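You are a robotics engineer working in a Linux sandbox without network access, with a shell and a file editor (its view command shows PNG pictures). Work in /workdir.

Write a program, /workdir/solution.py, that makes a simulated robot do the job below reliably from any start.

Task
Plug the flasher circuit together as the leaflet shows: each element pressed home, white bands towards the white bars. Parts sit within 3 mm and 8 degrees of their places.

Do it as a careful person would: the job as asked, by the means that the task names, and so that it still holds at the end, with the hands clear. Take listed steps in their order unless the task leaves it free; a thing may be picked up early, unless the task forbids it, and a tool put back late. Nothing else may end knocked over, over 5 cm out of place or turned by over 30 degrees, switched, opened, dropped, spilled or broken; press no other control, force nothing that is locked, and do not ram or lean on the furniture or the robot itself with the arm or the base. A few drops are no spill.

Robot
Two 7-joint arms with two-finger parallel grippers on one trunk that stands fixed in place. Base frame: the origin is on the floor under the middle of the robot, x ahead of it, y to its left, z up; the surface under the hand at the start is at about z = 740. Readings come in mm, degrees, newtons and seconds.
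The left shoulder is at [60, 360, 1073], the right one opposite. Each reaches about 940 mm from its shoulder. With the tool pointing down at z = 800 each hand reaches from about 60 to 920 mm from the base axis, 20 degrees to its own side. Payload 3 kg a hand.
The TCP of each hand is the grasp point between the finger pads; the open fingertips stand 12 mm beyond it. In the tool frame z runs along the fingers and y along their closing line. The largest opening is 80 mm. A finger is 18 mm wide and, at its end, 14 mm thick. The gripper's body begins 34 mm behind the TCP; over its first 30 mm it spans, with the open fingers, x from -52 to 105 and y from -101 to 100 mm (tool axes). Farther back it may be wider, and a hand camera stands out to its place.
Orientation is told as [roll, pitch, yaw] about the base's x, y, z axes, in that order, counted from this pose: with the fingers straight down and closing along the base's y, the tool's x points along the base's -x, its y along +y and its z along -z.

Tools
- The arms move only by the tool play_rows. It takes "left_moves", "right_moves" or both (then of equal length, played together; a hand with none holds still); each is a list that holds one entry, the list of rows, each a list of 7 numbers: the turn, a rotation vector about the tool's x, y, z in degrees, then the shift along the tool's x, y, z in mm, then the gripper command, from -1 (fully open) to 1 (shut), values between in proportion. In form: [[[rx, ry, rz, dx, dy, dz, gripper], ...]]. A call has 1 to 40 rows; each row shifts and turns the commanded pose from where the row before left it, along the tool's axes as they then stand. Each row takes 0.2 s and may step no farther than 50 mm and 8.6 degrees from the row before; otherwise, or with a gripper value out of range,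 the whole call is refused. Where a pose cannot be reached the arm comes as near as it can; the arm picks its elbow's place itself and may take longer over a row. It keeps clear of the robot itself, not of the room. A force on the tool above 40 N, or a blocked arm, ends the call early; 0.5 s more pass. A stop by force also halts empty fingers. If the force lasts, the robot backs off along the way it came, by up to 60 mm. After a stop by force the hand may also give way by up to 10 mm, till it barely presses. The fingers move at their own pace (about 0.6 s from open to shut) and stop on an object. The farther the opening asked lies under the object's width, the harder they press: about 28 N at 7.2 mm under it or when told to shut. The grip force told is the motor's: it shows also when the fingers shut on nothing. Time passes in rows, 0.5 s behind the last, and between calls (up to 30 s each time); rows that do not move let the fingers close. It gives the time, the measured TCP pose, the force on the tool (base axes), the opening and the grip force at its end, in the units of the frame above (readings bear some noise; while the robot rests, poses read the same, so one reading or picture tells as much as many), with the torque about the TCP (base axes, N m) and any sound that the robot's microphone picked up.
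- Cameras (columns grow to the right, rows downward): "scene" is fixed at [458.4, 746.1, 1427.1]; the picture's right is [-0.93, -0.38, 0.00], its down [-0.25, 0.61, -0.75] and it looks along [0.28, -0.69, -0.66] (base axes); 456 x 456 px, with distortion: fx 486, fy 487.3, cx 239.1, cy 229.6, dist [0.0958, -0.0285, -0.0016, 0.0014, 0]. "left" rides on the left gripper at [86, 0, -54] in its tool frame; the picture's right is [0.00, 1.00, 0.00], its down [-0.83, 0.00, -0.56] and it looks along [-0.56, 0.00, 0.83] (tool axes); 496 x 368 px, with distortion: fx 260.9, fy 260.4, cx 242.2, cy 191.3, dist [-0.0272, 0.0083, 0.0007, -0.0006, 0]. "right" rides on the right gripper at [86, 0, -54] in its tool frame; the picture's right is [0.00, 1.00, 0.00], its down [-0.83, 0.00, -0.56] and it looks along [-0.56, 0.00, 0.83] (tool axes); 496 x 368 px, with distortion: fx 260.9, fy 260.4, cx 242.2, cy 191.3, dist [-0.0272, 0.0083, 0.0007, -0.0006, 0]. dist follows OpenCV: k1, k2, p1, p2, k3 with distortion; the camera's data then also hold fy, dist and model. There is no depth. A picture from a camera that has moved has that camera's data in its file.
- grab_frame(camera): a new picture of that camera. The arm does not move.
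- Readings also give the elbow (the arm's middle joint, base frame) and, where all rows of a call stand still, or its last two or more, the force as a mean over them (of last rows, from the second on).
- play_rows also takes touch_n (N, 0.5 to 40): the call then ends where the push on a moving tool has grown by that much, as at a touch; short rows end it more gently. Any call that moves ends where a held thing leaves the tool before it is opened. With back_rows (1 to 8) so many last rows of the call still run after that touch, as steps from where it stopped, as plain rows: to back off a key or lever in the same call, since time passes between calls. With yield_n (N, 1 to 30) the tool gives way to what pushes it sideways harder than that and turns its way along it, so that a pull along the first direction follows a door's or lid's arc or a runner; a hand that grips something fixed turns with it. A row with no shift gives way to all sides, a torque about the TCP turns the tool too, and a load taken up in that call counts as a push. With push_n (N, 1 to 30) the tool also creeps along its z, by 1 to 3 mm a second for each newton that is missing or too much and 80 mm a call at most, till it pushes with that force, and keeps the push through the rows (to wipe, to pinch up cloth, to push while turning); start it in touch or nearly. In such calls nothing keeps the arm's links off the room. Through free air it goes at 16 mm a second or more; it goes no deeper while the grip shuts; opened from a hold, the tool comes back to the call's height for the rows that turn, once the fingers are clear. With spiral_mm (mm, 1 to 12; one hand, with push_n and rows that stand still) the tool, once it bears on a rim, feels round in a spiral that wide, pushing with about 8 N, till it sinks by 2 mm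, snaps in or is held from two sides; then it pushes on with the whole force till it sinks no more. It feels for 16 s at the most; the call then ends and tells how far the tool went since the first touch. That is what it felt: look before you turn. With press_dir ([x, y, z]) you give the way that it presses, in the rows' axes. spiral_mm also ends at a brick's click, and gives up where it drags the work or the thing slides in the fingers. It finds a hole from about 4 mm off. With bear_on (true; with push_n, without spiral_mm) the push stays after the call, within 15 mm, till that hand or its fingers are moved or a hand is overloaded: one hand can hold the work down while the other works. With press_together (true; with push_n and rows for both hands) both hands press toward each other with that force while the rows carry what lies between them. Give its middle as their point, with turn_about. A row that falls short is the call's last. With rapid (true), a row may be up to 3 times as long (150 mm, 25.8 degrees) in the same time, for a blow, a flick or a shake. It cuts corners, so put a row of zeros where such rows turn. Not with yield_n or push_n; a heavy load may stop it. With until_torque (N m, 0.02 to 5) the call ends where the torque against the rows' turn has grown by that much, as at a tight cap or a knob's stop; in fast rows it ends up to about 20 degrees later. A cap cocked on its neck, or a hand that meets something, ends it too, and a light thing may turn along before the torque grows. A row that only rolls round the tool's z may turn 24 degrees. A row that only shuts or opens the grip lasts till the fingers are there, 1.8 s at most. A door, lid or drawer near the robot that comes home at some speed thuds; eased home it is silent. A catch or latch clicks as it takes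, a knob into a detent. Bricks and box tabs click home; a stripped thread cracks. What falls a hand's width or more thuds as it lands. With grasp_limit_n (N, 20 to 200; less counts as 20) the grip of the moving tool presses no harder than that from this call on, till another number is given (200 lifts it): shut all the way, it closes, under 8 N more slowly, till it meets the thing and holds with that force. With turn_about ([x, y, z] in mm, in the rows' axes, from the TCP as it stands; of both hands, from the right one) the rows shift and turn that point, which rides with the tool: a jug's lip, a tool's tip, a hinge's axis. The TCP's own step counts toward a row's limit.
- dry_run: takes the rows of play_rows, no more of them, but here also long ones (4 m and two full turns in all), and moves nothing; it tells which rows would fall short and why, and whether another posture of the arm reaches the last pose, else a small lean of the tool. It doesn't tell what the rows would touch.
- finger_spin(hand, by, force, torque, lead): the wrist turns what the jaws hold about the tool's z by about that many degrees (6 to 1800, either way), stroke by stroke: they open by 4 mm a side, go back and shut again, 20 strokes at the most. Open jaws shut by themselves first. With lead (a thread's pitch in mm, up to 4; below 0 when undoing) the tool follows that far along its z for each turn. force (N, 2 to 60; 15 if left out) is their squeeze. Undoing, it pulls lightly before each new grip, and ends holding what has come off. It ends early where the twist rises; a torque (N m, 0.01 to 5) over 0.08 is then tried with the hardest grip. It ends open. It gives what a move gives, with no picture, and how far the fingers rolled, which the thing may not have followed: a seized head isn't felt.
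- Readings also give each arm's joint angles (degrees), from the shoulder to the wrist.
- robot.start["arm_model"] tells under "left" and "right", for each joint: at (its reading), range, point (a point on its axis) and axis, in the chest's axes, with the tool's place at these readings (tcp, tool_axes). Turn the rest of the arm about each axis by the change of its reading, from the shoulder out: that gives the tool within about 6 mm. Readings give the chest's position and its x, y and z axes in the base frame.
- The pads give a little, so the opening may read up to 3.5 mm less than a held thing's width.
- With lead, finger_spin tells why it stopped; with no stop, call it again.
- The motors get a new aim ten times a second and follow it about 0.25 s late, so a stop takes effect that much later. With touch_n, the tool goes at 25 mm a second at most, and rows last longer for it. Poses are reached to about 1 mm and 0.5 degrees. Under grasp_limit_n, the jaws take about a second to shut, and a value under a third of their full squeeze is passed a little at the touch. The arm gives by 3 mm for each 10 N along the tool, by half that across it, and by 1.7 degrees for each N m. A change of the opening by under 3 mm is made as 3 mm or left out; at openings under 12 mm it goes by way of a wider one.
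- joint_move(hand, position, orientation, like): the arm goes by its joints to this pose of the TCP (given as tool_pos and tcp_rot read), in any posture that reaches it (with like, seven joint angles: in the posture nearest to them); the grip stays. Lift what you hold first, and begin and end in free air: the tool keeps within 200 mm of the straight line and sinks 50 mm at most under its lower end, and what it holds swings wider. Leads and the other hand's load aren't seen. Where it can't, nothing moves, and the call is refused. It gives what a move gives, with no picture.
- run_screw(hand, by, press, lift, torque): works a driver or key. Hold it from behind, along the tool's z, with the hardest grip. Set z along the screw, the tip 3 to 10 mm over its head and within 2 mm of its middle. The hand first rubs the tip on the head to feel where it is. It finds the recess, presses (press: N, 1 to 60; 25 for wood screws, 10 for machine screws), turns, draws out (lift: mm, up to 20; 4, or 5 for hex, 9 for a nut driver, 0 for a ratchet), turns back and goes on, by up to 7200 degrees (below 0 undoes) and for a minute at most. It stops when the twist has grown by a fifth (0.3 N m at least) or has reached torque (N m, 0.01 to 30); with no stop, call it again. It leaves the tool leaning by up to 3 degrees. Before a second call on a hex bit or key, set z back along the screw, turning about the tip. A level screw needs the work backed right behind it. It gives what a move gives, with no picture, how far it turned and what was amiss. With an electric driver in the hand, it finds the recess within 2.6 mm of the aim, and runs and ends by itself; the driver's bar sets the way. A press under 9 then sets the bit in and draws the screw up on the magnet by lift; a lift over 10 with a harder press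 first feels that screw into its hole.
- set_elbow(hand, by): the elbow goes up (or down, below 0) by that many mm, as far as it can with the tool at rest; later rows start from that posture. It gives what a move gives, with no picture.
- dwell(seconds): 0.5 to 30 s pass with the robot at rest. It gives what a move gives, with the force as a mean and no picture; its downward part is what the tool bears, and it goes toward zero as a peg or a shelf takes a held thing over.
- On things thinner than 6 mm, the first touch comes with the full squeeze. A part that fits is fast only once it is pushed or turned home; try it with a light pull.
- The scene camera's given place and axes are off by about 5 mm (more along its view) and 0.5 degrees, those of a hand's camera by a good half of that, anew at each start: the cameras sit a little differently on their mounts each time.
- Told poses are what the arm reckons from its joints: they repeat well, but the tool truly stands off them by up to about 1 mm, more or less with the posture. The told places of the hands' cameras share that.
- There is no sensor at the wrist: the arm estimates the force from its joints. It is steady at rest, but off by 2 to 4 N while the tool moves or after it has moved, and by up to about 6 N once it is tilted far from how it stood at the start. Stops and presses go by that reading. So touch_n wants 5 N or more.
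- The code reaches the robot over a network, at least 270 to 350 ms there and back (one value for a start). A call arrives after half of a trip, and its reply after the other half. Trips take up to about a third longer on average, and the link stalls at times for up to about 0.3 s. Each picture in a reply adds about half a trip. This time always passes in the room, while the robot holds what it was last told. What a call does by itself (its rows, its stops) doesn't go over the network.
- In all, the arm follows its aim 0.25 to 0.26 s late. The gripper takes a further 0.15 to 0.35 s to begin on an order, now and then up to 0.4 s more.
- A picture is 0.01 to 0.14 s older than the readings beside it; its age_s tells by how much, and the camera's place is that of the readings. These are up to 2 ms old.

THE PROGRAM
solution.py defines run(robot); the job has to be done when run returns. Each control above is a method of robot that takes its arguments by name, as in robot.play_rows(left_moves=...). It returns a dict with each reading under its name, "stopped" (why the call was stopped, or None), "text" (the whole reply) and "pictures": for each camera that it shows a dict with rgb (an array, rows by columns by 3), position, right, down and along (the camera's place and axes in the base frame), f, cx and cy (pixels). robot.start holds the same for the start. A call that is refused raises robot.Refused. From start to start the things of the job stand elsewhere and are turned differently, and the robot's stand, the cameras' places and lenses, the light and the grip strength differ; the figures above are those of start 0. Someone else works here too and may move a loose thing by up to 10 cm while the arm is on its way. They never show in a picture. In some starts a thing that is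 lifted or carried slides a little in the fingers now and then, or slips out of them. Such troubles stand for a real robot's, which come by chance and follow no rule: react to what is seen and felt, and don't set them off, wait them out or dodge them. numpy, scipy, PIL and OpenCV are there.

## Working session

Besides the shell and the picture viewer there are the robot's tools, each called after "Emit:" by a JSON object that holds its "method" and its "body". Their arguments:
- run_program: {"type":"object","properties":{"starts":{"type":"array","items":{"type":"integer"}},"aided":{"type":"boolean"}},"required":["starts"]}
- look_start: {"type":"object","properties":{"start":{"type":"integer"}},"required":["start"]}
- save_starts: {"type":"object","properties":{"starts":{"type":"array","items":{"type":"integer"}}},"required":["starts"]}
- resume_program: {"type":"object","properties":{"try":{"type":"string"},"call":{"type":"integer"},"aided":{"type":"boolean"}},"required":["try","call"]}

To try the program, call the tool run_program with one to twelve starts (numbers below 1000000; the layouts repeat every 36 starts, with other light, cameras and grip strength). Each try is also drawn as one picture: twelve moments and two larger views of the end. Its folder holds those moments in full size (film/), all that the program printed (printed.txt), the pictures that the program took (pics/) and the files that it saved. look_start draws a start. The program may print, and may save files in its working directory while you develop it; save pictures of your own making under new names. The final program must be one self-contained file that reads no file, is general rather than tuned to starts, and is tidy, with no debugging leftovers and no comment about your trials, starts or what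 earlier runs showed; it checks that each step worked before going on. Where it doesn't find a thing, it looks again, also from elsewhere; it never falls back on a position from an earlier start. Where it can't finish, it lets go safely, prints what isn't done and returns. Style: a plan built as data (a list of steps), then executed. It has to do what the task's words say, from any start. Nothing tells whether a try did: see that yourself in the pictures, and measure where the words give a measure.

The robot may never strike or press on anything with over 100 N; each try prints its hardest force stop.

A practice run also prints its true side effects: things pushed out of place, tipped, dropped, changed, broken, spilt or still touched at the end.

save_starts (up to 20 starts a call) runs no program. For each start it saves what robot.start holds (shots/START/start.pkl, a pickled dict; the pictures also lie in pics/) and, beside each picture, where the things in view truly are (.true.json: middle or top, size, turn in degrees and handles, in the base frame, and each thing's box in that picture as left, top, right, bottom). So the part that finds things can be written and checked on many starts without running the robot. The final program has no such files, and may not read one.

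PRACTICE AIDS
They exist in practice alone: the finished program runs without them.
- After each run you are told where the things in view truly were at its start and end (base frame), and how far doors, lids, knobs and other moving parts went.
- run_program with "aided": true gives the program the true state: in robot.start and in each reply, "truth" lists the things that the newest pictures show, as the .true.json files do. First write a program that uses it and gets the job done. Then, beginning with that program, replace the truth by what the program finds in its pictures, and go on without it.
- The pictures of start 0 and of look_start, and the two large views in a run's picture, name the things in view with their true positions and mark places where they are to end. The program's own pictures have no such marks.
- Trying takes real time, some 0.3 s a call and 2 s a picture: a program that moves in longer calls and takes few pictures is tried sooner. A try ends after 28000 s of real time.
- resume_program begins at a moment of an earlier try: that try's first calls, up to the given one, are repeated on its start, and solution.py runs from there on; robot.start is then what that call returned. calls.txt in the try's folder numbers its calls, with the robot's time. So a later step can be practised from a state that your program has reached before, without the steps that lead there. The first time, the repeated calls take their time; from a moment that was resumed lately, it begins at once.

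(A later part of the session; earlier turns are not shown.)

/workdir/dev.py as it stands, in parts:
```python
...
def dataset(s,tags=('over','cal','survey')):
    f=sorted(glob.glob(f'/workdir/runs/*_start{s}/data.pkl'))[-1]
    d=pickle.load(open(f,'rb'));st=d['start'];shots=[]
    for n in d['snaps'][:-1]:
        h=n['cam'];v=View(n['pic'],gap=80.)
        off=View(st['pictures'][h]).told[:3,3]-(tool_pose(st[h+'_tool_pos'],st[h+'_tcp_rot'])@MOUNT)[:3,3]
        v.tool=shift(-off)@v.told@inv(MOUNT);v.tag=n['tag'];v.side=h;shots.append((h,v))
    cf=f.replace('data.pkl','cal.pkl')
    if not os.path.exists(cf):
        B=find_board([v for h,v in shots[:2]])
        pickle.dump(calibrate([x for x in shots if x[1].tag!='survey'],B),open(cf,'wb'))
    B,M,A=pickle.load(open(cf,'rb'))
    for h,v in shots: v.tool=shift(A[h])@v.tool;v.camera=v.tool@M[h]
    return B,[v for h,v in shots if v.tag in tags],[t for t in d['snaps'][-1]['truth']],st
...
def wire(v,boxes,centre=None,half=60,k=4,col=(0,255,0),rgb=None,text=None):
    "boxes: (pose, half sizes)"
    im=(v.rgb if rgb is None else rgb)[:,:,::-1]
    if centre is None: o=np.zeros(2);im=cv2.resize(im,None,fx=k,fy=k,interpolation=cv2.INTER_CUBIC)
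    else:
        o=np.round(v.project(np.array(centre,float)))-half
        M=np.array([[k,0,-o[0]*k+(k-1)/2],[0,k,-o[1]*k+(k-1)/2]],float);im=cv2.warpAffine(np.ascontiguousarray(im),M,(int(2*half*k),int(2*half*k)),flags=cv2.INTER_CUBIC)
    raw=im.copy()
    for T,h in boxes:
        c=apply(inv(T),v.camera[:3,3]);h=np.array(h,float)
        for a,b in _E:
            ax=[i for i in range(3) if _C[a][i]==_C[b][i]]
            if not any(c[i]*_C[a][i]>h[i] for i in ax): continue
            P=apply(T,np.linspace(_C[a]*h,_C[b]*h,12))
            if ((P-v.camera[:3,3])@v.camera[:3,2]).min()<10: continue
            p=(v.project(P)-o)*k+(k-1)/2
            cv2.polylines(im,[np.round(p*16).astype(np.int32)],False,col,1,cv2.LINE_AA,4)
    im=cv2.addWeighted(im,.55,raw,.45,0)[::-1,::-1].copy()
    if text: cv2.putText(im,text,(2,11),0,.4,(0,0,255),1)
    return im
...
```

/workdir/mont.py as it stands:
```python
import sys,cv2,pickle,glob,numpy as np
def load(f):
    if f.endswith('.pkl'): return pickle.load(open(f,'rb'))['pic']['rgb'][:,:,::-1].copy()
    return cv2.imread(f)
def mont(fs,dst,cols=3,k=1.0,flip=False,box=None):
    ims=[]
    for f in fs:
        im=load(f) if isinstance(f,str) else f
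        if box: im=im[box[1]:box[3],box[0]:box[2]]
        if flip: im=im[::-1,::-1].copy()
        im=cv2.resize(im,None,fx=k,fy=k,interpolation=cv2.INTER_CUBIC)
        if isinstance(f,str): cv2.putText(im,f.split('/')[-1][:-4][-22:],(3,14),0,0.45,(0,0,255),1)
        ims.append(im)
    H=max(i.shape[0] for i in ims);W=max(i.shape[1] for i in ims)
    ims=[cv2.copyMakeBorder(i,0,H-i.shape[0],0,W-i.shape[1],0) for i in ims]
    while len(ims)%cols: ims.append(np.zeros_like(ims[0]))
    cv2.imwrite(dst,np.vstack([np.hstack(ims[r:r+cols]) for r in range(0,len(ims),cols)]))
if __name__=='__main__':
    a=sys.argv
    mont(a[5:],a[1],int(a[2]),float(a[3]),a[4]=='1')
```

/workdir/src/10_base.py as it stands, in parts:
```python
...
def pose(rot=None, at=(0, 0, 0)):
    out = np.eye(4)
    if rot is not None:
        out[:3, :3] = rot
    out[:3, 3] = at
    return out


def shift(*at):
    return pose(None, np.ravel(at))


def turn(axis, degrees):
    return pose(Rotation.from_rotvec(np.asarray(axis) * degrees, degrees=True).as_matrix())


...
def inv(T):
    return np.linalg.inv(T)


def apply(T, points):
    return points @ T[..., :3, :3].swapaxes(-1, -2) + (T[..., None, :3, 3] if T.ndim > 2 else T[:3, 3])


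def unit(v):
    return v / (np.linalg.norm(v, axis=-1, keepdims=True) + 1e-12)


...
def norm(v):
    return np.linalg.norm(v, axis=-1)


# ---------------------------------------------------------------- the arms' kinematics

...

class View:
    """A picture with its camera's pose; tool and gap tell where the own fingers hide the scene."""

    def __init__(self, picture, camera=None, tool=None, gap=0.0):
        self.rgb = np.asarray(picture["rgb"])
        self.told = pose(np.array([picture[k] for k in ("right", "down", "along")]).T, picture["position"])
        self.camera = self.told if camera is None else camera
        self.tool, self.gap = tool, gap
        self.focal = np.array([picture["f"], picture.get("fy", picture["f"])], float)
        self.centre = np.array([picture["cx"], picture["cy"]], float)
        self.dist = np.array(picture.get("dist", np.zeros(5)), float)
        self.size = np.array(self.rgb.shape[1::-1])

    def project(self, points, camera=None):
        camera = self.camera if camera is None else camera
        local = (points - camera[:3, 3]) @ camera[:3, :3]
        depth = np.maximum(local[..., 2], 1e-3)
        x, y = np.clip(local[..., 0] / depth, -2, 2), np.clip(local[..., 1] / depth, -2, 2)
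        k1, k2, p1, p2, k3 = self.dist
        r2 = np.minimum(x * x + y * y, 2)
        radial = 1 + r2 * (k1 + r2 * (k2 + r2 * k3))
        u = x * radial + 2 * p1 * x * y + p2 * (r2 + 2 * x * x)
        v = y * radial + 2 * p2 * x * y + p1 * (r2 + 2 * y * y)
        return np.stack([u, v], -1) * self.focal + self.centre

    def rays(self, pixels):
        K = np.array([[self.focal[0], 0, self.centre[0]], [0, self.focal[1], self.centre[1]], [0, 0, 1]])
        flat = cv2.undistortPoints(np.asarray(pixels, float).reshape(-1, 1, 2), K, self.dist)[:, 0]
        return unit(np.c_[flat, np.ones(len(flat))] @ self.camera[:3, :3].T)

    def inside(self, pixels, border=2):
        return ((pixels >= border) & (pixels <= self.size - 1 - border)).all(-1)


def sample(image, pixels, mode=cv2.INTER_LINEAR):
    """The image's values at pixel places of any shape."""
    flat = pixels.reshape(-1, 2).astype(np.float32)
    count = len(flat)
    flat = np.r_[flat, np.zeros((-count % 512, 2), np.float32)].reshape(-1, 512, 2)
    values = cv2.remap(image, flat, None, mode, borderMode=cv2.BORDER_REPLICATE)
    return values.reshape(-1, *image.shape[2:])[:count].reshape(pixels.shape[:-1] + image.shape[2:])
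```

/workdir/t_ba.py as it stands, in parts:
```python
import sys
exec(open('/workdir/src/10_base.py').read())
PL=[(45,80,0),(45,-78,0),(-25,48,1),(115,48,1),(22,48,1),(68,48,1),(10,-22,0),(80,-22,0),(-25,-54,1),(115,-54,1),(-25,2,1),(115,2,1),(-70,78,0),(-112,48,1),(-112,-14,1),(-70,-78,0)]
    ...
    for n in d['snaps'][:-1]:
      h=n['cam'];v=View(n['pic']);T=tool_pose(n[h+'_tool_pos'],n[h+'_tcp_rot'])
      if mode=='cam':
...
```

```bash
cd /workdir; python3 - <<'E'
s=open('src/10_base.py').read()
i=s.index('class View:');j=s.index('def sample(')
s=s[:i]+'''class View:
    """A picture, freed of distortion, with the camera's pose as told and as calibrated."""

    def __init__(self, picture):
        self.focal = np.array([picture["f"], picture.get("fy", picture["f"])], float)
        self.centre = np.array([picture["cx"], picture["cy"]], float)
        self.size = np.array(np.shape(picture["rgb"])[1::-1])
        K = np.r_[np.c_[np.diag(self.focal), self.centre], [Z]]
        maps = cv2.initUndistortRectifyMap(K, np.array(picture.get("dist", np.zeros(5)), float), None, K,
                                           tuple(map(int, self.size)), cv2.CV_32FC1)
        self.rgb = cv2.remap(np.ascontiguousarray(picture["rgb"], np.uint8), *maps, cv2.INTER_CUBIC,
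                             borderMode=cv2.BORDER_REPLICATE)
        self.camera = pose(np.array([picture[k] for k in ("right", "down", "along")]).T, picture["position"])
        self.tool = None
        self.hands = np.zeros((0, 4, 4))

    def project(self, points, camera=None):
        camera = self.camera if camera is None else camera
        local = (points - camera[:3, 3]) @ camera[:3, :3]
        return local[..., :2] / np.maximum(local[..., 2:], 1.0) * self.focal + self.centre

    def rays(self, pixels):
        flat = (pixels - self.centre) / self.focal
        return unit(flat @ self.camera[:3, :2].T + self.camera[:3, 2])

    def inside(self, pixels, border=2):
        return ((pixels >= border) & (pixels <= self.size - 1 - border)).all(-1)


'''+s[j:]
i=s.index("# ---------------------------------------------------------------- the arms' kinematics")
s=s[:i]+'''# ---------------------------------------------------------------- boxes
# A box is the 4 x 4 matrix that maps the cube from -1 to 1 onto it.

CORNERS = np.array([[i, j, k] for i in (-1, 1) for j in (-1, 1) for k in (-1, 1)], float)


def box(*spans):
    """The box with these (from, to) spans in x, y and z; one number spans both ways."""
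    spans = np.array([(-s, s) if np.isscalar(s) else s for s in spans], float)
    return pose(np.diag(np.ptp(spans, axis=1) / 2), spans.mean(1))


def gaps(a, b):
    """How far boxes a and b (broadcast against each other) are apart at least; below 0 they overlap."""
    a, b = np.broadcast_arrays(a, b)
    sides_a, sides_b = a[..., :3, :3].swapaxes(-1, -2), b[..., :3, :3].swapaxes(-1, -2)
    both = np.concatenate([sides_a, sides_b], -2)
    crossed = np.cross(sides_a[..., :, None, :], sides_b[..., None, :, :]).reshape(*a.shape[:-2], 9, 3)
    axes = unit(np.concatenate([both, crossed + 1e-6 * sides_a[..., [0] * 9, :]], -2))
    apart = abs(axes @ (a[..., :3, 3:] - b[..., :3, 3:]))[..., 0]
    return (apart - abs(axes @ both.swapaxes(-1, -2)).sum(-1)).max(-1)


def cast(origin, rays, boxes):
    """For each ray the distance to the first box that it meets, and that box's index (-1: none)."""
    depth, index = np.full(rays.shape[:-1], 1e4, np.float32), np.full(rays.shape[:-1], -1)
    flat = np.moveaxis(rays, -1, 0).astype(np.float32)
    for k, back in enumerate(inv(boxes).astype(np.float32)):
        near, far = np.float32(0), depth
        for start, row in zip(apply(back, np.float32(origin)), back[:3, :3]):
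            pace = 1 / (np.tensordot(row, flat, 1) + np.float32(1e-12))
            near, far = np.maximum(near, -start * pace - abs(pace)), np.minimum(far, -start * pace + abs(pace))
        hit = near < far
        depth[hit], index[hit] = near[hit], k
    return depth, index


'''+s[i:]
open('src/10_base.py','w').write(s)
d=open('dev.py').read()
d=d.replace("v=View(n['pic'],gap=80.)","v=View(n['pic'])").replace(".told",".camera").replace("for h,v in shots: v.tool=shift(A[h])@v.tool;v.camera=v.tool@M[h]","for h,v in shots: v.tool=shift(A[h])@v.tool;v.camera=v.tool@M[h];v.hands=v.tool@hand_boxes(80.)")
d=d.replace('''    for T,h in boxes:
        c=apply(inv(T),v.camera[:3,3]);h=np.array(h,float)''','''    for T in boxes:
        c=apply(inv(T),v.camera[:3,3]);h=np.ones(3)''')
open('dev.py','w').write(d)
E
cat > src/15_kit.py <<'E'


# ---------------------------------------------------------------- the gripper

SIDES = ("left", "right")
PALM = np.array([box(20, 103, (-60, -35)), box(31, 103, (-100, -60)), box((-53, -28), 17, (-83, -44)),
                 box((20, 80), 12, (-100, -62)), shift(90, 0, -67) @ turn(Y, -34) @ box(14, 13, 17),
                 box(45, 45, (-190, -100))])


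def fingers(gap):
    """Both fingers, in the tool's frame."""
    one = np.array([box(9, (0, 15), (-10, 12)), box(10, (0, 19), (-22, -10)), box(11, (0, 26), (-36, -22))])
    one = shift(0, gap / 2, 0) @ one
    return np.r_[one, turn(Z, 180) @ one]


def hand_boxes(gap):
    return np.r_[fingers(gap), PALM[:3]]


# ---------------------------------------------------------------- the kit

PIN = 13.0


@dataclass(frozen=True, eq=False)
class Kind:
    """An element's looks. Its frame lies in the body's middle: x towards the band, z away from the pins."""
    name: str
    colour: tuple
    cap: tuple = (0, 0, 0)
    banded: bool = False
    size: tuple = (36, 18, 18)
    pins: tuple = (-9.5, 9.5)

    @property
    def half(self):
        return np.array(self.size) / 2

    @property
    def body(self):
        return box(*self.half)

    @property
    def boxes(self):
        top = self.half[2]
        cap = [box(self.cap[0] / 2, self.cap[1] / 2, (top, top + self.cap[2]))] if self.cap[2] else []
        return np.array([self.body, box(11.5, 2, (-top - PIN, -top))] + cap)


LINK = Kind("link", (200, 200, 200), size=(31, 12, 18))
YELLOW = Kind("yellow resistor", (200, 160, 20), (20, 4, 4))
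ORANGE = Kind("orange resistor", (200, 100, 30), (20, 4, 4))
CAPACITOR = Kind("capacitor", (30, 60, 170), (18, 8, 9))
TRANSISTOR = Kind("transistor", (35, 35, 35), (8, 8, 7), True, pins=(-9.5, 0, 9.5))
RED = Kind("red lamp", (180, 30, 30), (8, 8, 10), True)
GREEN = Kind("green lamp", (30, 130, 50), (8, 8, 10), True)
KEY = Kind("key", (20, 140, 130), (11, 11, 7))
FUSE = Kind("fuse", (130, 130, 135), (20, 5, 5))
SUPPLY = Kind("supply", (80, 35, 125), banded=True, size=(54, 28, 20))
DIODE = Kind("diode", (115, 65, 45), (20, 4, 4), True)

# The leaflet's steps: what goes where on the board (x ahead, y to the left), and which way its band points.
LEAFLET = [
    (LINK, 80, -45, 90), (LINK, -78, -45, 90),
    (YELLOW, 48, 25, 0), (YELLOW, 48, -115, 0),
    (ORANGE, 48, -22, 0), (ORANGE, 48, -68, 0),
    (CAPACITOR, -22, -10, 90), (CAPACITOR, -22, -80, 90),
    (TRANSISTOR, -54, 25, 0), (TRANSISTOR, -54, -115, 0),
    (RED, 2, 25, 0), (GREEN, 2, -115, 0),
    (KEY, 78, 70, 90), (FUSE, 48, 112, 0),
    (SUPPLY, -14, 112, 0), (DIODE, -78, 70, 90),
]
KINDS = list(dict.fromkeys(kind for kind, *_ in LEAFLET))
SOCKETS = np.array([apply(shift(x, y, 0) @ turn(Z, yaw), pin * X) for kind, x, y, yaw in LEAFLET for pin in kind.pins])

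# What stands round the board, in the board's frame (its origin is the middle of its top).
BOARD_TOP, TABLE, MAT = 770.0, -30.0, -24.0
SURROUNDINGS = [
    ("table", box((-700, 700), 1200, (-130, TABLE))),
    ("mat", box((-150, 170), 340, (-130, MAT))),
    ("board", box(98, 140, (-130, 0))),
    *[("rail", box((-126.5, 153.5), (y + d - 3, y + d + 3), (-60, -10))) for y in (-275, -200, 200, 275) for d in (-5.5, 5.5)],
    ("leaflet", shift(182, 0, TABLE) @ turn(Y, 25) @ box((0, 10), 209, (0, 325))),
    ("leaflet", box((215, 330), 209, (TABLE, 30))),
    ("cloth", box((-150, 95), (368, 700), (TABLE, -2))),
    ("tray", box((-152, 152), (-620, -372), (TABLE, 45))),
]
E
rm runs/*/cal.pkl; cat > t.py <<'E'
from dev import *
for s in (0,1,2,3,4,5,10,11,13,14,15,19,25,30,31,34):
    B,V,T,st=dataset(s);print(s,B[:3,3],end='; ')
B,V,T,st=dataset(11)
S=B@np.array([b for n,b in SURROUNDINGS])
ims=[]
for i in (0,1,8,21,22,23):
    v=V[i];px=np.stack(np.meshgrid(np.arange(496.),np.arange(368.)),-1);t=time.time()
    d,k=cast(v.camera[:3,3],v.rays(px),np.r_[S,v.hands]);t=time.time()-t
    e=(k!=np.roll(k,1,0))|(k!=np.roll(k,1,1));im=v.rgb.copy();im[e]=(0,255,0);ims.append(im[::-1,::-1,::-1].copy())
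print(t);mont(ims,'v/a.png',3)
E
python3 t.py
```

```text
0 [699.99  75.09 770.23]; 1 [750.22 -24.83 770.1 ]; 2 [649.98 -24.82 769.68]; 3 [650.27  25.35 770.21]; 4 [650.48  25.19 770.3 ]; 5 [699.48  75.08 770.53]; 10 [650.   -24.79 770.2 ]; 11 [699.91 125.84 769.93]; 13 [650.31  25.15 770.23]; 14 [650.57 -25.14 770.41]; 15 [650.16 -74.97 769.95]; 19 [650.07  74.96 769.78]; 25 [650.12  25.1  770.38]; 30 [650.24  74.76 769.95]; 31 [700.13  75.06 769.97]; 34 [650.54  75.27 770.53]; 0.08323144912719727
```

View /workdir/v/a.png

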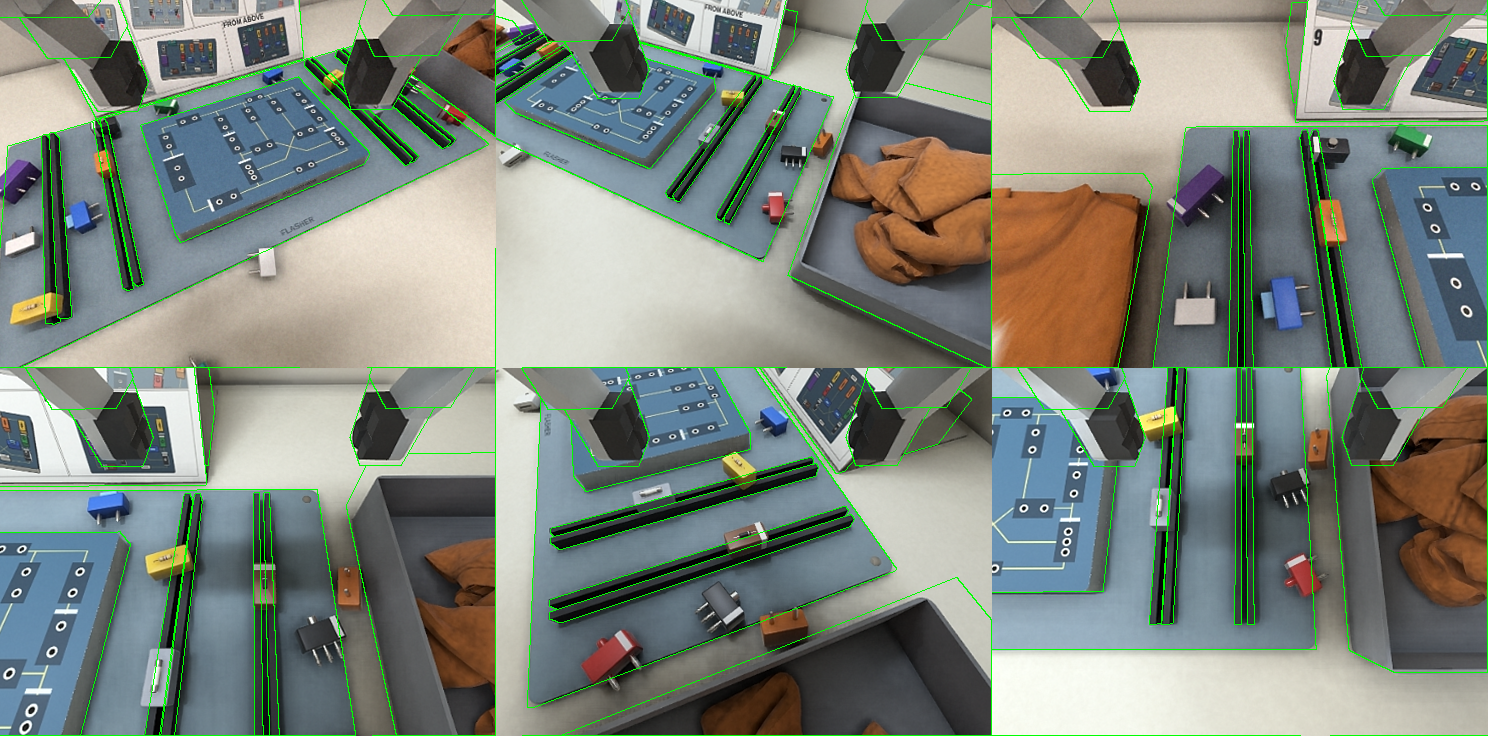

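```bash
cd /workdir; sed -i 's/("tray", box((-152, 152), (-620, -372), (TABLE, 45)))/("tray", box((-152, 133), (-620, -371), (TABLE, 42)))/' src/15_kit.py
cat >> dev.py <<'E'
STARTS=sorted(int(f.split('start')[1].split('/')[0]) for f in glob.glob('/workdir/runs/*/data.pkl'))
TN={'supply':'supply','fuse':'fuse','key':'key','diode':'diode','small':'yellow resistor','large':'orange resistor','red':'red lamp','green':'green lamp','capacitor':'capacitor','transistor':'transistor','link':'link'}
def kind_of(t):
    n=TN.get(t['name'].split()[0]);return next((k for k in KINDS if k.name==n),None)
E
cat > t.py <<'E'
from dev import *
ALB={'table':(200,190,170),'mat':(105,120,128),'board':(62,98,125)}
names=[n for n,b in SURROUNDINGS];out={}
for s in STARTS:
  B,V,T,st=dataset(s);S=B@np.array([b for n,b in SURROUNDINGS])
  for v in V:
    px=np.stack(np.meshgrid(np.arange(4,496.,8),np.arange(4,368.,8)),-1)
    r=v.rays(px);d,k=cast(v.camera[:3,3],r,np.r_[S,v.hands])
    P=apply(inv(B),v.camera[:3,3]+r*d[...,None])
    L=np.log(sample(cv2.medianBlur(v.rgb,5),px)+4.);res=np.zeros_like(L);w=np.zeros(L.shape[:2])
    for i in range(3):
        m=(k==i)&(P[...,2]>[-31,-24.5,-.5][i])&(P[...,0]<260);res[m]=L[m]-np.log(ALB[names[i]]);w[m]=1
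    g=np.median(res[w>0],0);I=g+0*res
    for it in range(2):
        e=res-I;ch=e-e.mean(-1,keepdims=True);ww=w*np.exp(-(ch**2).sum(-1)/.1**2-(e.mean(-1)/.6)**2)
        I=(cv2.GaussianBlur(res*ww[...,None],(0,0),3)+.01*g)/(cv2.GaussianBlur(ww,(0,0),3)[...,None]+.01)
    I=cv2.resize(I,(496,368));N=(cv2.GaussianBlur(v.rgb.astype(np.float32),(0,0),.8)+4)/np.exp(I)
    Ns=sample(N,px)
    for n in ('table','mat','board','rail'):
        m=np.isin(k,[i for i,x in enumerate(names) if x==n])&(P[...,0]<200)&((abs(P[...,1])<360));a=Ns[m];out.setdefault(n,[]).append(a[np.random.rand(len(a))<.03])
    for t in T:
        if kind_of(t) is None: continue
        p=np.array(t['centre'])+np.random.uniform(-4,4,(12,3))+[0,0,3*(t['tilt']==0)];q=v.project(p)
        if not v.inside(q).all(): continue
        d,k2=cast(v.camera[:3,3],v.rays(q),np.r_[S,v.hands]);ok=(d>norm(p-v.camera[:3,3]))&(d<450)
        out.setdefault(kind_of(t).name,[]).append(sample(N,q)[ok])
out={k:np.concatenate(a) for k,a in out.items()};pickle.dump(out,open('col.pkl','wb'))
im=np.full((800,1500,3),255,np.uint8)
for n,a in out.items():
    c=a/a.sum(1,keepdims=True);u=np.c_[(c[:,0]-c[:,2])/2**.5,(2*c[:,1]-c[:,0]-c[:,2])/6**.5];b=np.log(a.mean(1))
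    print(n,len(a),np.median(a,0).round(),'chroma',np.round(np.percentile(u,[10,50,90],axis=0).T*100,1).tolist(),'bright',(np.percentile(b,[3,15,85,97])-np.median(b)))
    col=tuple(int(x) for x in np.clip(np.median(a,0)[::-1]*.9,0,255));sel=np.random.permutation(len(a))[:1500]
    for (x,y),bb in zip(u[sel],b[sel]):
        cv2.circle(im,(int(400+x*750),int(450-y*1000)),1,col,-1)
        if n in('table','mat','board','rail','link','fuse','transistor','diode'): cv2.circle(im,(int(1200+x*1500),int(750-(bb-2.3)*210)),1,{'link':(255,0,255),'fuse':(0,0,255),'transistor':(0,160,0)}.get(n,col),-1)
cv2.imwrite('v/a.png',im)
E
python3 t.py
```

```text
table 7966 [200. 190. 170.] chroma [[3.0, 3.7, 4.0], [0.6, 0.7, 0.9]] bright [-0.51 -0.07  0.02  0.05]
mat 9225 [107. 123. 131.] chroma [[-6.1, -4.6, -3.5], [0.6, 0.9, 1.2]] bright [-0.77 -0.19  0.07  0.17]
board 8489 [ 65. 101. 128.] chroma [[-16.0, -15.0, -5.7], [1.0, 1.3, 1.8]] bright [-0.4  -0.23  0.08  0.37]
rail 1700 [44. 48. 48.] chroma [[-4.5, -2.2, -0.8], [-0.5, 0.2, 1.3]] bright [-1.21 -0.73  0.36  0.82]
supply 1006 [ 98.  71. 137.] chroma [[-10.5, -8.9, -4.8], [-13.5, -11.8, -6.4]] bright [-0.93 -0.66  0.21  0.53]
fuse 2227 [122. 131. 138.] chroma [[-5.0, -3.0, -1.6], [-0.1, 0.3, 0.8]] bright [-0.97 -0.65  0.27  0.4 ]
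key 1791 [ 72. 157. 156.] chroma [[-18.7, -14.3, -10.3], [6.2, 8.6, 10.9]] bright [-0.95 -0.49  0.15  0.25]
diode 843 [129.  93.  71.] chroma [[6.7, 13.2, 16.5], [-2.5, -2.1, -1.0]] bright [-0.93 -0.38  0.23  0.53]
yellow resistor 3218 [197. 173.  71.] chroma [[15.6, 20.3, 23.8], [4.8, 6.8, 8.5]] bright [-1.13 -0.77  0.16  0.26]
orange resistor 3012 [178. 117.  59.] chroma [[17.0, 24.3, 28.3], [-2.7, -1.8, -0.1]] bright [-1.05 -0.78  0.21  0.39]
green lamp 2268 [ 65. 139.  87.] chroma [[-7.7, -5.5, -4.0], [12.1, 18.7, 23.7]] bright [-1.05 -0.65  0.27  0.49]
capacitor 2990 [ 61. 101. 182.] chroma [[-28.6, -24.9, -19.2], [-6.2, -5.5, -3.7]] bright [-0.99 -0.62  0.22  0.42]
transistor 2795 [55. 59. 61.] chroma [[-4.2, -2.0, 0.2], [-0.2, 0.3, 1.1]] bright [-0.96 -0.7   0.26  0.95]
link 3047 [208. 210. 206.] chroma [[-2.5, -0.0, 2.2], [0.2, 0.4, 0.8]] bright [-1.09 -0.66  0.12  0.21]
red lamp 1609 [195.  69.  63.] chroma [[15.3, 27.3, 33.2], [-17.4, -14.6, -8.4]] bright [-0.67 -0.22  0.27  0.45]
```

View /workdir/v/a.png

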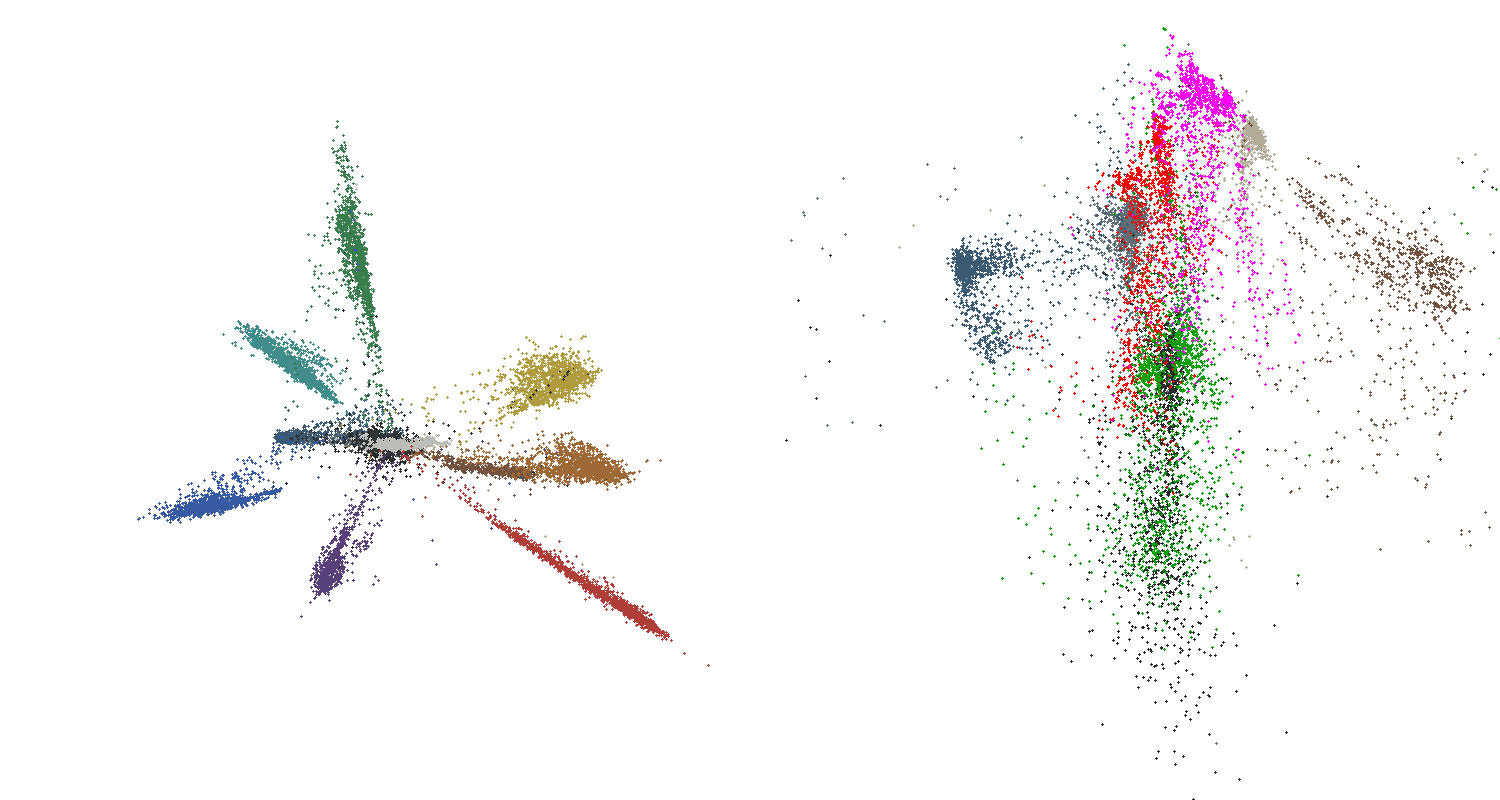

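```bash
cd /workdir; python3 - <<'E'
s=open('src/15_kit.py').read()
for a,b in [('(200, 200, 200)','(208, 210, 206)'),('(200, 160, 20)','(197, 173, 71)'),('(200, 100, 30)','(190, 122, 60)'),('(30, 60, 170)','(61, 101, 182)'),('(35, 35, 35)','(55, 58, 60)'),('(180, 30, 30)','(195, 69, 63)'),('(30, 130, 50)','(65, 139, 87)'),('(20, 140, 130)','(72, 157, 156)'),('(130, 130, 135)','(135, 142, 149)'),('(80, 35, 125)','(98, 71, 137)'),('(115, 65, 45)','(129, 93, 71)')]:
    assert a in s; s=s.replace(a,b)
open('src/15_kit.py','w').write(s)
E
cat > src/30_sight.py <<'E'


# ---------------------------------------------------------------- colours
# Colours are told as they look under the light that shows the table as TONES["table"].

TONES = {"table": (200, 190, 170), "mat": (106, 122, 130), "board": (63, 100, 127), "rail": (46, 49, 50),
         "cloth": (160, 100, 55), "white": (215, 217, 215)}
GROUNDS = ["table", "mat", "board", "rail", "cloth", "tray", "other"]
GROUND_OF = np.array([GROUNDS.index(name if name in GROUNDS else "other") for name, _ in SURROUNDINGS] + [-1])
FIXED = np.array([shape for _, shape in SURROUNDINGS])


def tints(rgb):
    """Two numbers for the hue and its strength, and the log of the brightness."""
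    r, g, b = np.moveaxis(np.asarray(rgb, np.float32), -1, 0)
    total = r + g + b
    return 0.707 * (r - b) / total, 0.408 * (2 * g - r - b) / total, np.log(total / 3)


def likeness(tint, colour, even):
    """How likely these tints are on an evenly lit surface of this colour, or else on a small body."""
    u, v, bright = tint
    cu, cv, own = map(float, tints(colour))
    strength = float(np.hypot(cu, cv))
    du, dv = (cu / strength, cv / strength) if strength > 0.06 else (1.0, 0.0)
    grain = 0.35 * np.exp(-bright)
    along = grain + (0.003 + 0.06 * strength if even else 0.008 + 0.2 * strength)
    across = grain + (0.002 + 0.02 * strength if even else 0.002 + 0.045 * strength)
    far = (((u - cu) * du + (v - cv) * dv) / along) ** 2 + (((v - cv) * du - (u - cu) * dv) / across) ** 2
    lights = ((0.8, 0.0, 0.07), (0.2, -0.35, 0.35)) if even else ((0.65, 0.08, 0.18), (0.35, -0.55, 0.35))
    lit = sum(share / width * np.exp(-0.5 * ((bright - own - middle) / width) ** 2) for share, middle, width in lights)
    return lit / (along * across) * (1 + far / 6) ** -4


def grounds(origin, rays, board):
    """How far along each ray the fixed surroundings lie, and which of GROUNDS is seen there."""
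    depth, index = cast(origin, rays, board @ FIXED)
    place = apply(inv(board), origin + rays * depth[..., None])
    ground = GROUND_OF[index]
    ground[(index < 0) | (place[..., 0] > 330) | ((ground == GROUNDS.index("board")) & (place[..., 2] < -0.5))] = GROUNDS.index("other")
    return depth, ground


def even_out(view, board):
    """Gives the view a map of the light, as told by the table, the mat and the board."""
    pixels = np.stack(np.meshgrid(np.arange(3.5, view.size[0], 8), np.arange(3.5, view.size[1], 8)), -1)
    origin, rays = view.camera[:3, 3], view.rays(pixels)
    ground = grounds(origin, rays, board)[1]
    known = (ground < 3) & (cast(origin, rays, view.hands)[1] < 0)
    tones = np.array([TONES[name] for name in GROUNDS[:3]])[np.minimum(ground, 2)]
    ratio = np.log((sample(cv2.medianBlur(view.rgb, 5), pixels) + 4.0) / tones)
    light = overall = np.median(ratio[known], 0) if known.any() else np.zeros(3)
    for _ in range(2):
        off = ratio - light
        level = off.mean(-1, keepdims=True)
        weight = known[..., None] * np.exp(-((off - level) ** 2).sum(-1, keepdims=True) / 0.01 - (level / 0.6) ** 2)
        light = (cv2.GaussianBlur(ratio * weight, (0, 0), 3) + 0.01 * overall) / (cv2.GaussianBlur(weight, (0, 0), 3)[..., None] + 0.01)
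    view.light = np.exp(light).astype(np.float32)


def colours_at(view, pixels, blur):
    soft = cv2.GaussianBlur(view.rgb.astype(np.float32), (0, 0), blur)
    return (sample(soft, pixels) + 4) / sample(view.light, (pixels - 3.5) / 8)


def evidence(rgb, ground, kinds):
    """For each kind, from -1 to 1 per pixel: does it show that kind rather than what should be there?"""
    tint = tints(rgb)
    plain = 400 * (1 + (tint[0] / 0.08) ** 2 + (tint[1] / 0.02) ** 2) ** -2
    behind = np.zeros_like(plain)
    for k, name in enumerate(GROUNDS):
        near = cv2.dilate(np.uint8(ground == k), np.ones((3, 3))) > 0
        part = [t[near] for t in tint]
        if k < 3:
            odds = likeness(part, TONES[name], True) + plain[near] * (2.0 if name == "board" else 0.05)
        elif name == "rail":
            odds = likeness(part, TONES[name], False) + likeness(part, np.array(TONES[name]) / 2, False)
        else:
            odds = 8 * plain[near] + (2 * likeness(part, TONES["cloth"], False) if name != "other" else 100)
        behind[near] = np.maximum(behind[near], odds)
    border = cv2.morphologyEx(np.uint8(ground), cv2.MORPH_GRADIENT, np.ones((3, 3))) > 0
    behind += 8 * plain * border
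    odds = {kind: likeness(tint, kind.colour, False) for kind in KINDS}
    band, all_kinds = 0.1 * likeness(tint, TONES["white"], False), sum(odds.values())
    out = []
    for kind in kinds:
        others = 0.2 * np.maximum(all_kinds - odds[kind], 0) + 1
        doubt = 8 * band * kind.banded
        out.append((odds[kind] - behind - others) / (odds[kind] + behind + others + doubt))
    return out


# ---------------------------------------------------------------- fitting an element to several views

def cube_edges():
    """Per edge of the cube: its two corners and the faces (axis, sign) on its two sides."""
    edges = []
    for axis in range(3):
        i, j = (axis + 1) % 3, (axis + 2) % 3
        for si in (-1, 1):
            for sj in (-1, 1):
                ends = np.flatnonzero((CORNERS[:, i] == si) & (CORNERS[:, j] == sj))[::si * sj]
                edges.append([*ends, i, si, j, sj])
    return np.array(edges).T


EDGES = cube_edges()


class Sight:
    """What several views show round one place, each redrawn as a small picture aimed at it."""
    SIZE = 112

    def __init__(self, views, kind, centre, radius, board, others):
        self.kind, self.board, n = kind, board, self.SIZE
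        self.solids = np.r_[board @ FIXED, others]
        self.origins = np.array([view.camera[:3, 3] for view in views])
        self.hands = [view.hands for view in views]
        self.scale = 2 * radius / n
        grid = np.stack(np.meshgrid(np.arange(n), np.arange(n)), -1) - (n - 1) / 2
        lenses, maps, colours, self.weights = [], [], [], []
        for view, origin in zip(views, self.origins):
            distance, along = norm(centre - origin), unit(centre - origin)
            right = unit(np.cross(view.camera[:3, 1], along))
            axes = np.array([right, np.cross(along, right), along])
            lenses.append(np.array([[1, 0, 0], [0, 1, 0], [0, 0, self.scale / distance]]) @ np.c_[axes, -axes @ origin])
            rays = unit(grid @ axes[:2] * self.scale + distance * along)
            pixels = view.project(origin + 100 * rays)
            grain = (centre - origin) @ view.camera[:3, 2] / view.focal[0]
            rgb = colours_at(view, pixels, max(0.5, 0.5 * self.scale / grain))
            depth, ground = grounds(origin, rays, board)
            other = cast(origin, rays, others)[0]
            ground[other < depth] = GROUNDS.index("other")
            hand = cast(origin, rays, view.hands)[0]
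            ground[hand < 1e3] = GROUNDS.index("other")
            shown = view.inside(pixels) & (np.minimum(np.minimum(depth, other), hand) > distance - 25)
            shown = cv2.erode(np.float32(shown), np.ones((3, 3)))
            vote = evidence(rgb, ground, [kind])[0] * shown
            vote[(vote < 0) & (np.minimum(np.minimum(depth, other), hand) < distance)] *= 0.3
            maps.append(np.dstack([*self.flux(vote, grid), *self.edges(rgb, shown)]))
            colours.append(np.dstack([rgb, shown]))
            self.weights.append(1 / (0.6 + grain))
        self.lenses, self.weights = np.float32(lenses), np.array(self.weights) / sum(self.weights)
        self.maps, self.colours = np.float32(np.vstack(maps)), np.float32(np.vstack(colours))
        self.offsets = np.float32((n - 1) / 2 + np.outer(np.arange(len(views)), [0, n]))

    @staticmethod
    def flux(vote, grid):
        """A field whose flow out of any outline is the sum of the votes inside it."""
        k = 2 * np.pi * np.stack(np.meshgrid(*[np.fft.fftfreq(len(vote))] * 2))
        waves = np.fft.fft2(vote) / (1e-9 + (k ** 2).sum(0))
        return np.fft.ifft2(-1j * k * waves).real + vote.mean() * np.moveaxis(grid, -1, 0) / 2

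    def edges(self, rgb, shown):
        """Each edge's direction as a doubled angle, at a strength of up to 1."""
        soft = cv2.GaussianBlur(rgb, (0, 0), 0.6)
        gy, gx = np.gradient(soft, axis=(0, 1))
        xx, yy, xy = (gx * gx).mean(2), (gy * gy).mean(2), (gx * gy).mean(2)
        faint = 0.022 * self.scale * (cv2.blur(soft.mean(2), (7, 7)) + 25)
        strength = shown / (cv2.dilate(xx + yy, np.ones((5, 5))) + faint ** 2)
        return (yy - xx) * strength, -2 * xy * strength

    def pixels(self, points):
        """Places in the stacked pictures, with the views as the first axis."""
        flat = np.float32(points).reshape(-1, 3)
        seen = flat @ self.lenses[:, :, :3].swapaxes(1, 2) + self.lenses[:, None, :, 3]
        limit = self.SIZE / 2 - 1
        spots = np.clip(seen[..., :2] / seen[..., 2:], -limit, limit) + self.offsets[:, None]
        return spots.reshape(-1, *points.shape[:-1], 2)

    def outline(self, poses):
        """Per pose: the votes inside the body's outline and the support of its edges."""
        corners = self.pixels(apply(poses, CORNERS * self.kind.half))
        start, end, i, si, j, sj = EDGES
        eye = np.einsum("vnk,nkj->vnj", self.origins[:, None] - poses[:, :3, 3], poses[:, :3, :3]) / self.kind.half
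        left, right = np.float32(eye[..., i] * si > 1), np.float32(eye[..., j] * sj > 1)
        run = corners[:, :, end] - corners[:, :, start]
        steps = np.float32([0.1, 0.26, 0.42, 0.58, 0.74, 0.9])[:, None, None, None, None]
        seen = sample(self.maps, corners[:, :, start] + steps * run).mean(0)
        dx, dy = run[..., 0], run[..., 1]
        votes = ((right - left) * (seen[..., 0] * dy - seen[..., 1] * dx)).sum(-1)
        support = (seen[..., 2] * (dx * dx - dy * dy) + seen[..., 3] * 2 * dx * dy) / (np.hypot(dx, dy) + 0.1)
        support = (support * (abs(left - right) + 0.7 * left * right)).sum(-1)
        length, width, height = self.kind.size
        return (self.weights @ votes * self.scale ** 2 / (1.4 * length * max(width, height)),
                self.weights @ support * self.scale / (3 * (length + height)))

    def sunk(self, poses, points):
        """How deep these points of the element would lie under the table, the mat, a rail or the board."""
        place = apply(inv(self.board) @ poses, points)
        ground = FIXED[GROUND_OF[:-1] < 4]
        depth = np.diagonal(ground, 0, 1, 2)[:, :3] - abs(place[:, :, None] - ground[:, :3, 3])
        return np.maximum(depth.min(-1).max((1, 2)), 0)

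    def score(self, poses):
        votes, support = self.outline(poses)
        return 0.7 * votes + support

    def details(self, poses):
        """Per pose: how well the pins and the band are seen where they should be."""
        kind, (hx, hy, hz) = self.kind, self.kind.half
        points = apply(poses, np.array([[x, 0, -hz - z] for x in kind.pins for z in (4, 6.5, 9)]))
        visible = np.array([[cast(origin, unit(p - origin), np.r_[self.solids, hands, [T @ kind.body]])[0] > norm(p - origin) - 1
                             for T, p in zip(poses, points)] for origin, hands in zip(self.origins, self.hands)])
        across = unit(np.cross(poses[None, :, None, :3, 2], points - self.origins[:, None, None]))
        views = np.arange(len(self.origins))
        seen = sample(self.colours, self.pixels(points + across * np.array([-4, -1, 0, 1, 4.0])[:, None, None, None, None])[views, :, views])
        shade = np.log(seen[..., :3] + 10)
        left, right, middle = shade[:, :1], shade[:, 4:], shade[:, 1:4]
        stands_out = norm(middle - np.clip(middle, np.minimum(left, right), np.maximum(left, right))).max(1)
        visible = visible * seen[..., 3].min(1)
        score = self.weights @ (visible * (np.minimum(stands_out / 0.25, 1) - 0.4)).mean(-1)
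        if kind.banded:
            faces = np.array([Y, -Y, Z, -Z])
            spots = faces * kind.half + np.array([hx - 3.8, 3.8 - hx])[:, None, None] * X
            facing = np.einsum("vnk,nfk->vnf", unit(self.origins[:, None] - poses[:, :3, 3]), faces @ poses[:, :3, :3].swapaxes(1, 2))
            seen = sample(self.colours, self.pixels(apply(poses, spots.reshape(-1, 3)))).reshape(*facing.shape[:2], 2, 4, 4)
            white = np.log(seen[..., :3].min(-1))
            whiter = np.clip((white[:, :, 0] - white[:, :, 1]) / 0.5, -1, 1) * seen[..., 3].min(2)
            score += self.weights @ (np.clip(facing - 0.15, 0, 0.6) * whiter * [1, 1, 1, 0]).sum(-1)
        return score - 0.1 * np.maximum(self.sunk(poses, np.array([[x, 0, -hz - z] for x in kind.pins for z in (5, PIN)])) - 2.5, 0)


def jostle(poses, spread, rng):
    """Poses shifted and turned at random, by so many mm and degrees."""
    out = poses.copy()
    size = rng.uniform(0.3, 1.3, (len(poses), 1))
    out[:, :3, 3] += size * spread[0] * rng.normal(size=(len(poses), 3))
    turns = Rotation.from_rotvec(size * spread[1] * rng.normal(size=(len(poses), 3)) * [1.6, 1, 1], degrees=True)
    out[:, :3, :3] = out[:, :3, :3] @ turns.as_matrix()
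    return out


def evolve(score, poses, spreads, rng, vary=jostle):
    """The best pose that is reached from these by keeping the better ones and varying them."""
    scores = score(poses)
    for k, spread in enumerate(spreads):
        keep = np.argsort(-scores)[:max(5, 40 - 6 * k)]
        fresh = vary(poses[rng.choice(keep, 160)], spread, rng)
        poses, scores = np.r_[poses[keep], fresh], np.r_[scores[keep], score(fresh)]
    return poses[scores.argmax()], scores.max()


@dataclass(eq=False)
class Part:
    """An element as last seen. margin tells how sure it is which way pins and band point."""
    kind: Kind
    pose: np.ndarray
    score: float = 0.0
    margin: float = 0.0
    place: int = None

    @property
    def at(self):
        return self.pose[:3, 3]

    @property
    def boxes(self):
        return self.pose @ self.kind.boxes


def clear_views(views, point, solids, most=5):
    """The nearest views that show this point, from directions that differ."""
    rated = []
    for view in views:
        origin, spots = view.camera[:3, 3], point + 9 * CORNERS
        free = view.inside(view.project(spots), 6) & (cast(origin, unit(spots - origin), np.r_[solids, view.hands])[0] > norm(point - origin) - 22)
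        if free.mean() > 0.6:
            rated.append([free.mean() ** 2 / norm(point - origin), unit(point - origin), view])
    chosen = []
    while rated and len(chosen) < most:
        _, along, view = rated.pop(int(np.argmax([r[0] for r in rated])))
        chosen.append(view)
        for r in rated:
            r[0] *= 1 - 0.45 * np.exp(-(norm(r[1] - along) / 0.3) ** 2)
    return chosen


def fit(views, kind, centre, board, others, known=None):
    """The element of this kind that best explains the views near this place."""
    rng = np.random.default_rng(0)
    sight = Sight(views, kind, centre, 32 + kind.half[0], board, others)
    count = 1500
    angles = np.c_[rng.choice([0, 90, 0, 90, 30, 60, 120, 150], count), rng.choice([0] * 12 + [-25, 25, 90], count), rng.uniform(0, 360, count)]
    poses = np.tile(np.eye(4), (count, 1, 1))
    poses[:, :3, :3] = Rotation.from_euler("xyz", angles, degrees=True).as_matrix()
    poses[:, :2, 3] = centre[:2] + rng.normal(0, 5, (count, 2))
    spots = np.c_[centre[:2] + rng.normal(0, 12, (40, 2)), np.full(40, board[2, 3] + 100)]
    floors = [p[2] - cast(p, -Z[None], sight.solids[:len(FIXED)][GROUND_OF[:-1] < 4])[0][0] for p in spots]
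    poses[:, 2, 3] = rng.choice(floors, count) + abs(poses[:, 2, :3]) @ kind.half + rng.choice([0, 0, 0, PIN], count)
    if known is not None:
        poses[:100] = jostle(np.tile(known, (100, 1, 1)), (1, 2), rng)

    def score(candidates):
        return sight.score(candidates) - 0.03 * sight.sunk(candidates, CORNERS * kind.half)

    best, _ = evolve(score, poses, zip(np.geomspace(3, 0.7, 8), np.geomspace(10, 2.5, 8)), rng)
    sight = Sight(views, kind, best[:3, 3], 20 + kind.half[0], board, others)
    best, value = evolve(score, best[None], zip(np.geomspace(1, 0.15, 7), np.geomspace(4, 0.6, 7)), rng)
    rolls = range(0, 360, 90 if kind.size[1] == kind.size[2] else 180)
    ways = np.array([best @ turn(Z, flip) @ turn(X, roll) for flip in ((0, 180) if kind.banded else (0,)) for roll in rolls])
    marks = sight.details(ways)
    part = Part(kind, ways[marks.argmax()], value, np.ptp(np.sort(marks)[-2:]))
    part.dbg = (*[float(x[0]) for x in sight.outline(best[None])], marks.max())
    return part
E
cat > t_fit.py <<'E'
from dev import *
def truth_err(part,t):
    k=part.kind;lo=-k.half[2]-PIN;hi=k.half[2]+k.cap[2]
    c=apply(part.pose,np.array([0,0,(lo+hi)/2]))
    tilt=np.degrees(np.arccos(np.clip(part.pose[2,2],-1,1)))
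    L=part.pose[:3,0] if t['size'][0]>t['size'][1] else -part.pose[:3,1]
    yaw=np.degrees(np.arctan2(L[1],L[0]))
    return c-t['centre'],tilt-t['tilt'],(yaw-t['yaw']+180)%360-180
if __name__=='__main__':
  rng=np.random.default_rng(1)
  for s in map(int,sys.argv[1:]):
    B,V,T,st=dataset(s);ims=[]
    for v in V: even_out(v,B)
    for t in T:
        k=kind_of(t)
        if not k: continue
        t0=time.time();c=np.array(t['centre'])+rng.normal(0,3,3)
        vs=clear_views(V,c,B@FIXED);p=fit(vs,k,c,B,np.zeros((0,4,4)))
        e=truth_err(p,t);print(f'{k.name[:10]:10}',len(vs),f'{p.score:.2f} m {p.margin:.2f}',np.array(p.dbg),e[0],round(e[1]),round(e[2]),t['tilt'],f'{time.time()-t0:.2f}s')
        for v in vs[:2]: ims.append(cv2.resize(wire(v,p.boxes,p.at,int(260*32/((p.at-v.camera[:3,3])@v.camera[:3,2])),4),(190,190),interpolation=cv2.INTER_AREA))
    mont(ims,'v/a.png',8)
E
python3 t_fit.py 3
```

```text
supply     5 0.84 m 0.45 [0.56 0.44 0.63] [-0.11 -0.14  0.15] 2 -3 0 0.43s
fuse       5 0.73 m 0.03 [0.22 0.57 0.  ] [ 0.41 -0.02 -0.6 ] 1 -180 0 0.41s
key        5 0.92 m 0.55 [0.75 0.4  0.45] [ 0.96 -0.31  0.1 ] -2 0 90 0.40s
diode      5 0.71 m 0.75 [0.56 0.33 1.02] [ 0.61 -0.07  0.64] 2 -179 90 0.44s
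yellow res 5 1.09 m 0.64 [0.82 0.53 0.45] [ 0.57  0.25 -0.23] 0 80 90 0.40s
yellow res 5 1.27 m 0.01 [0.9  0.64 0.  ] [ 0.82  0.17 -0.27] 0 180 0 0.47s
orange res 5 0.82 m 0.56 [0.42 0.52 0.5 ] [0.18 0.06 0.33] -2 9 90 0.44s
orange res 5 0.84 m 0.77 [0.51 0.49 0.58] [ 0.88 -0.65  0.17] -1 -178 90 0.40s
red lamp   3 0.97 m 0.68 [0.67 0.5  1.09] [ 0.89 -0.59  0.11] 0 11 100 0.33s
green lamp 5 1.05 m 0.34 [0.75 0.52 0.85] [-0.66 -0.03  0.21] 0 0 0 0.40s
capacitor  5 1.04 m 0.68 [0.85 0.45 0.6 ] [ 0.16 -0.31  0.36] -1 180 90 0.42s
capacitor  5 1.00 m 0.18 [0.8  0.44 0.28] [0.37 0.09 0.07] 0 179 90 0.47s
transistor 5 0.55 m 0.37 [0.4  0.28 0.95] [ 0.37 -0.35 -0.09] 0 177 90 0.47s
transistor 5 0.64 m 0.43 [0.48 0.31 1.09] [0.14 1.39 0.32] 0 -79 90 0.48s
link       5 0.84 m 0.60 [0.57 0.44 0.5 ] [-0.47 -0.07  0.2 ] -1 -180 90 0.41s
link       5 1.01 m 0.70 [0.73 0.52 0.37] [ 0.56 -0.57 -0.26] 2 0 90 0.44s
```

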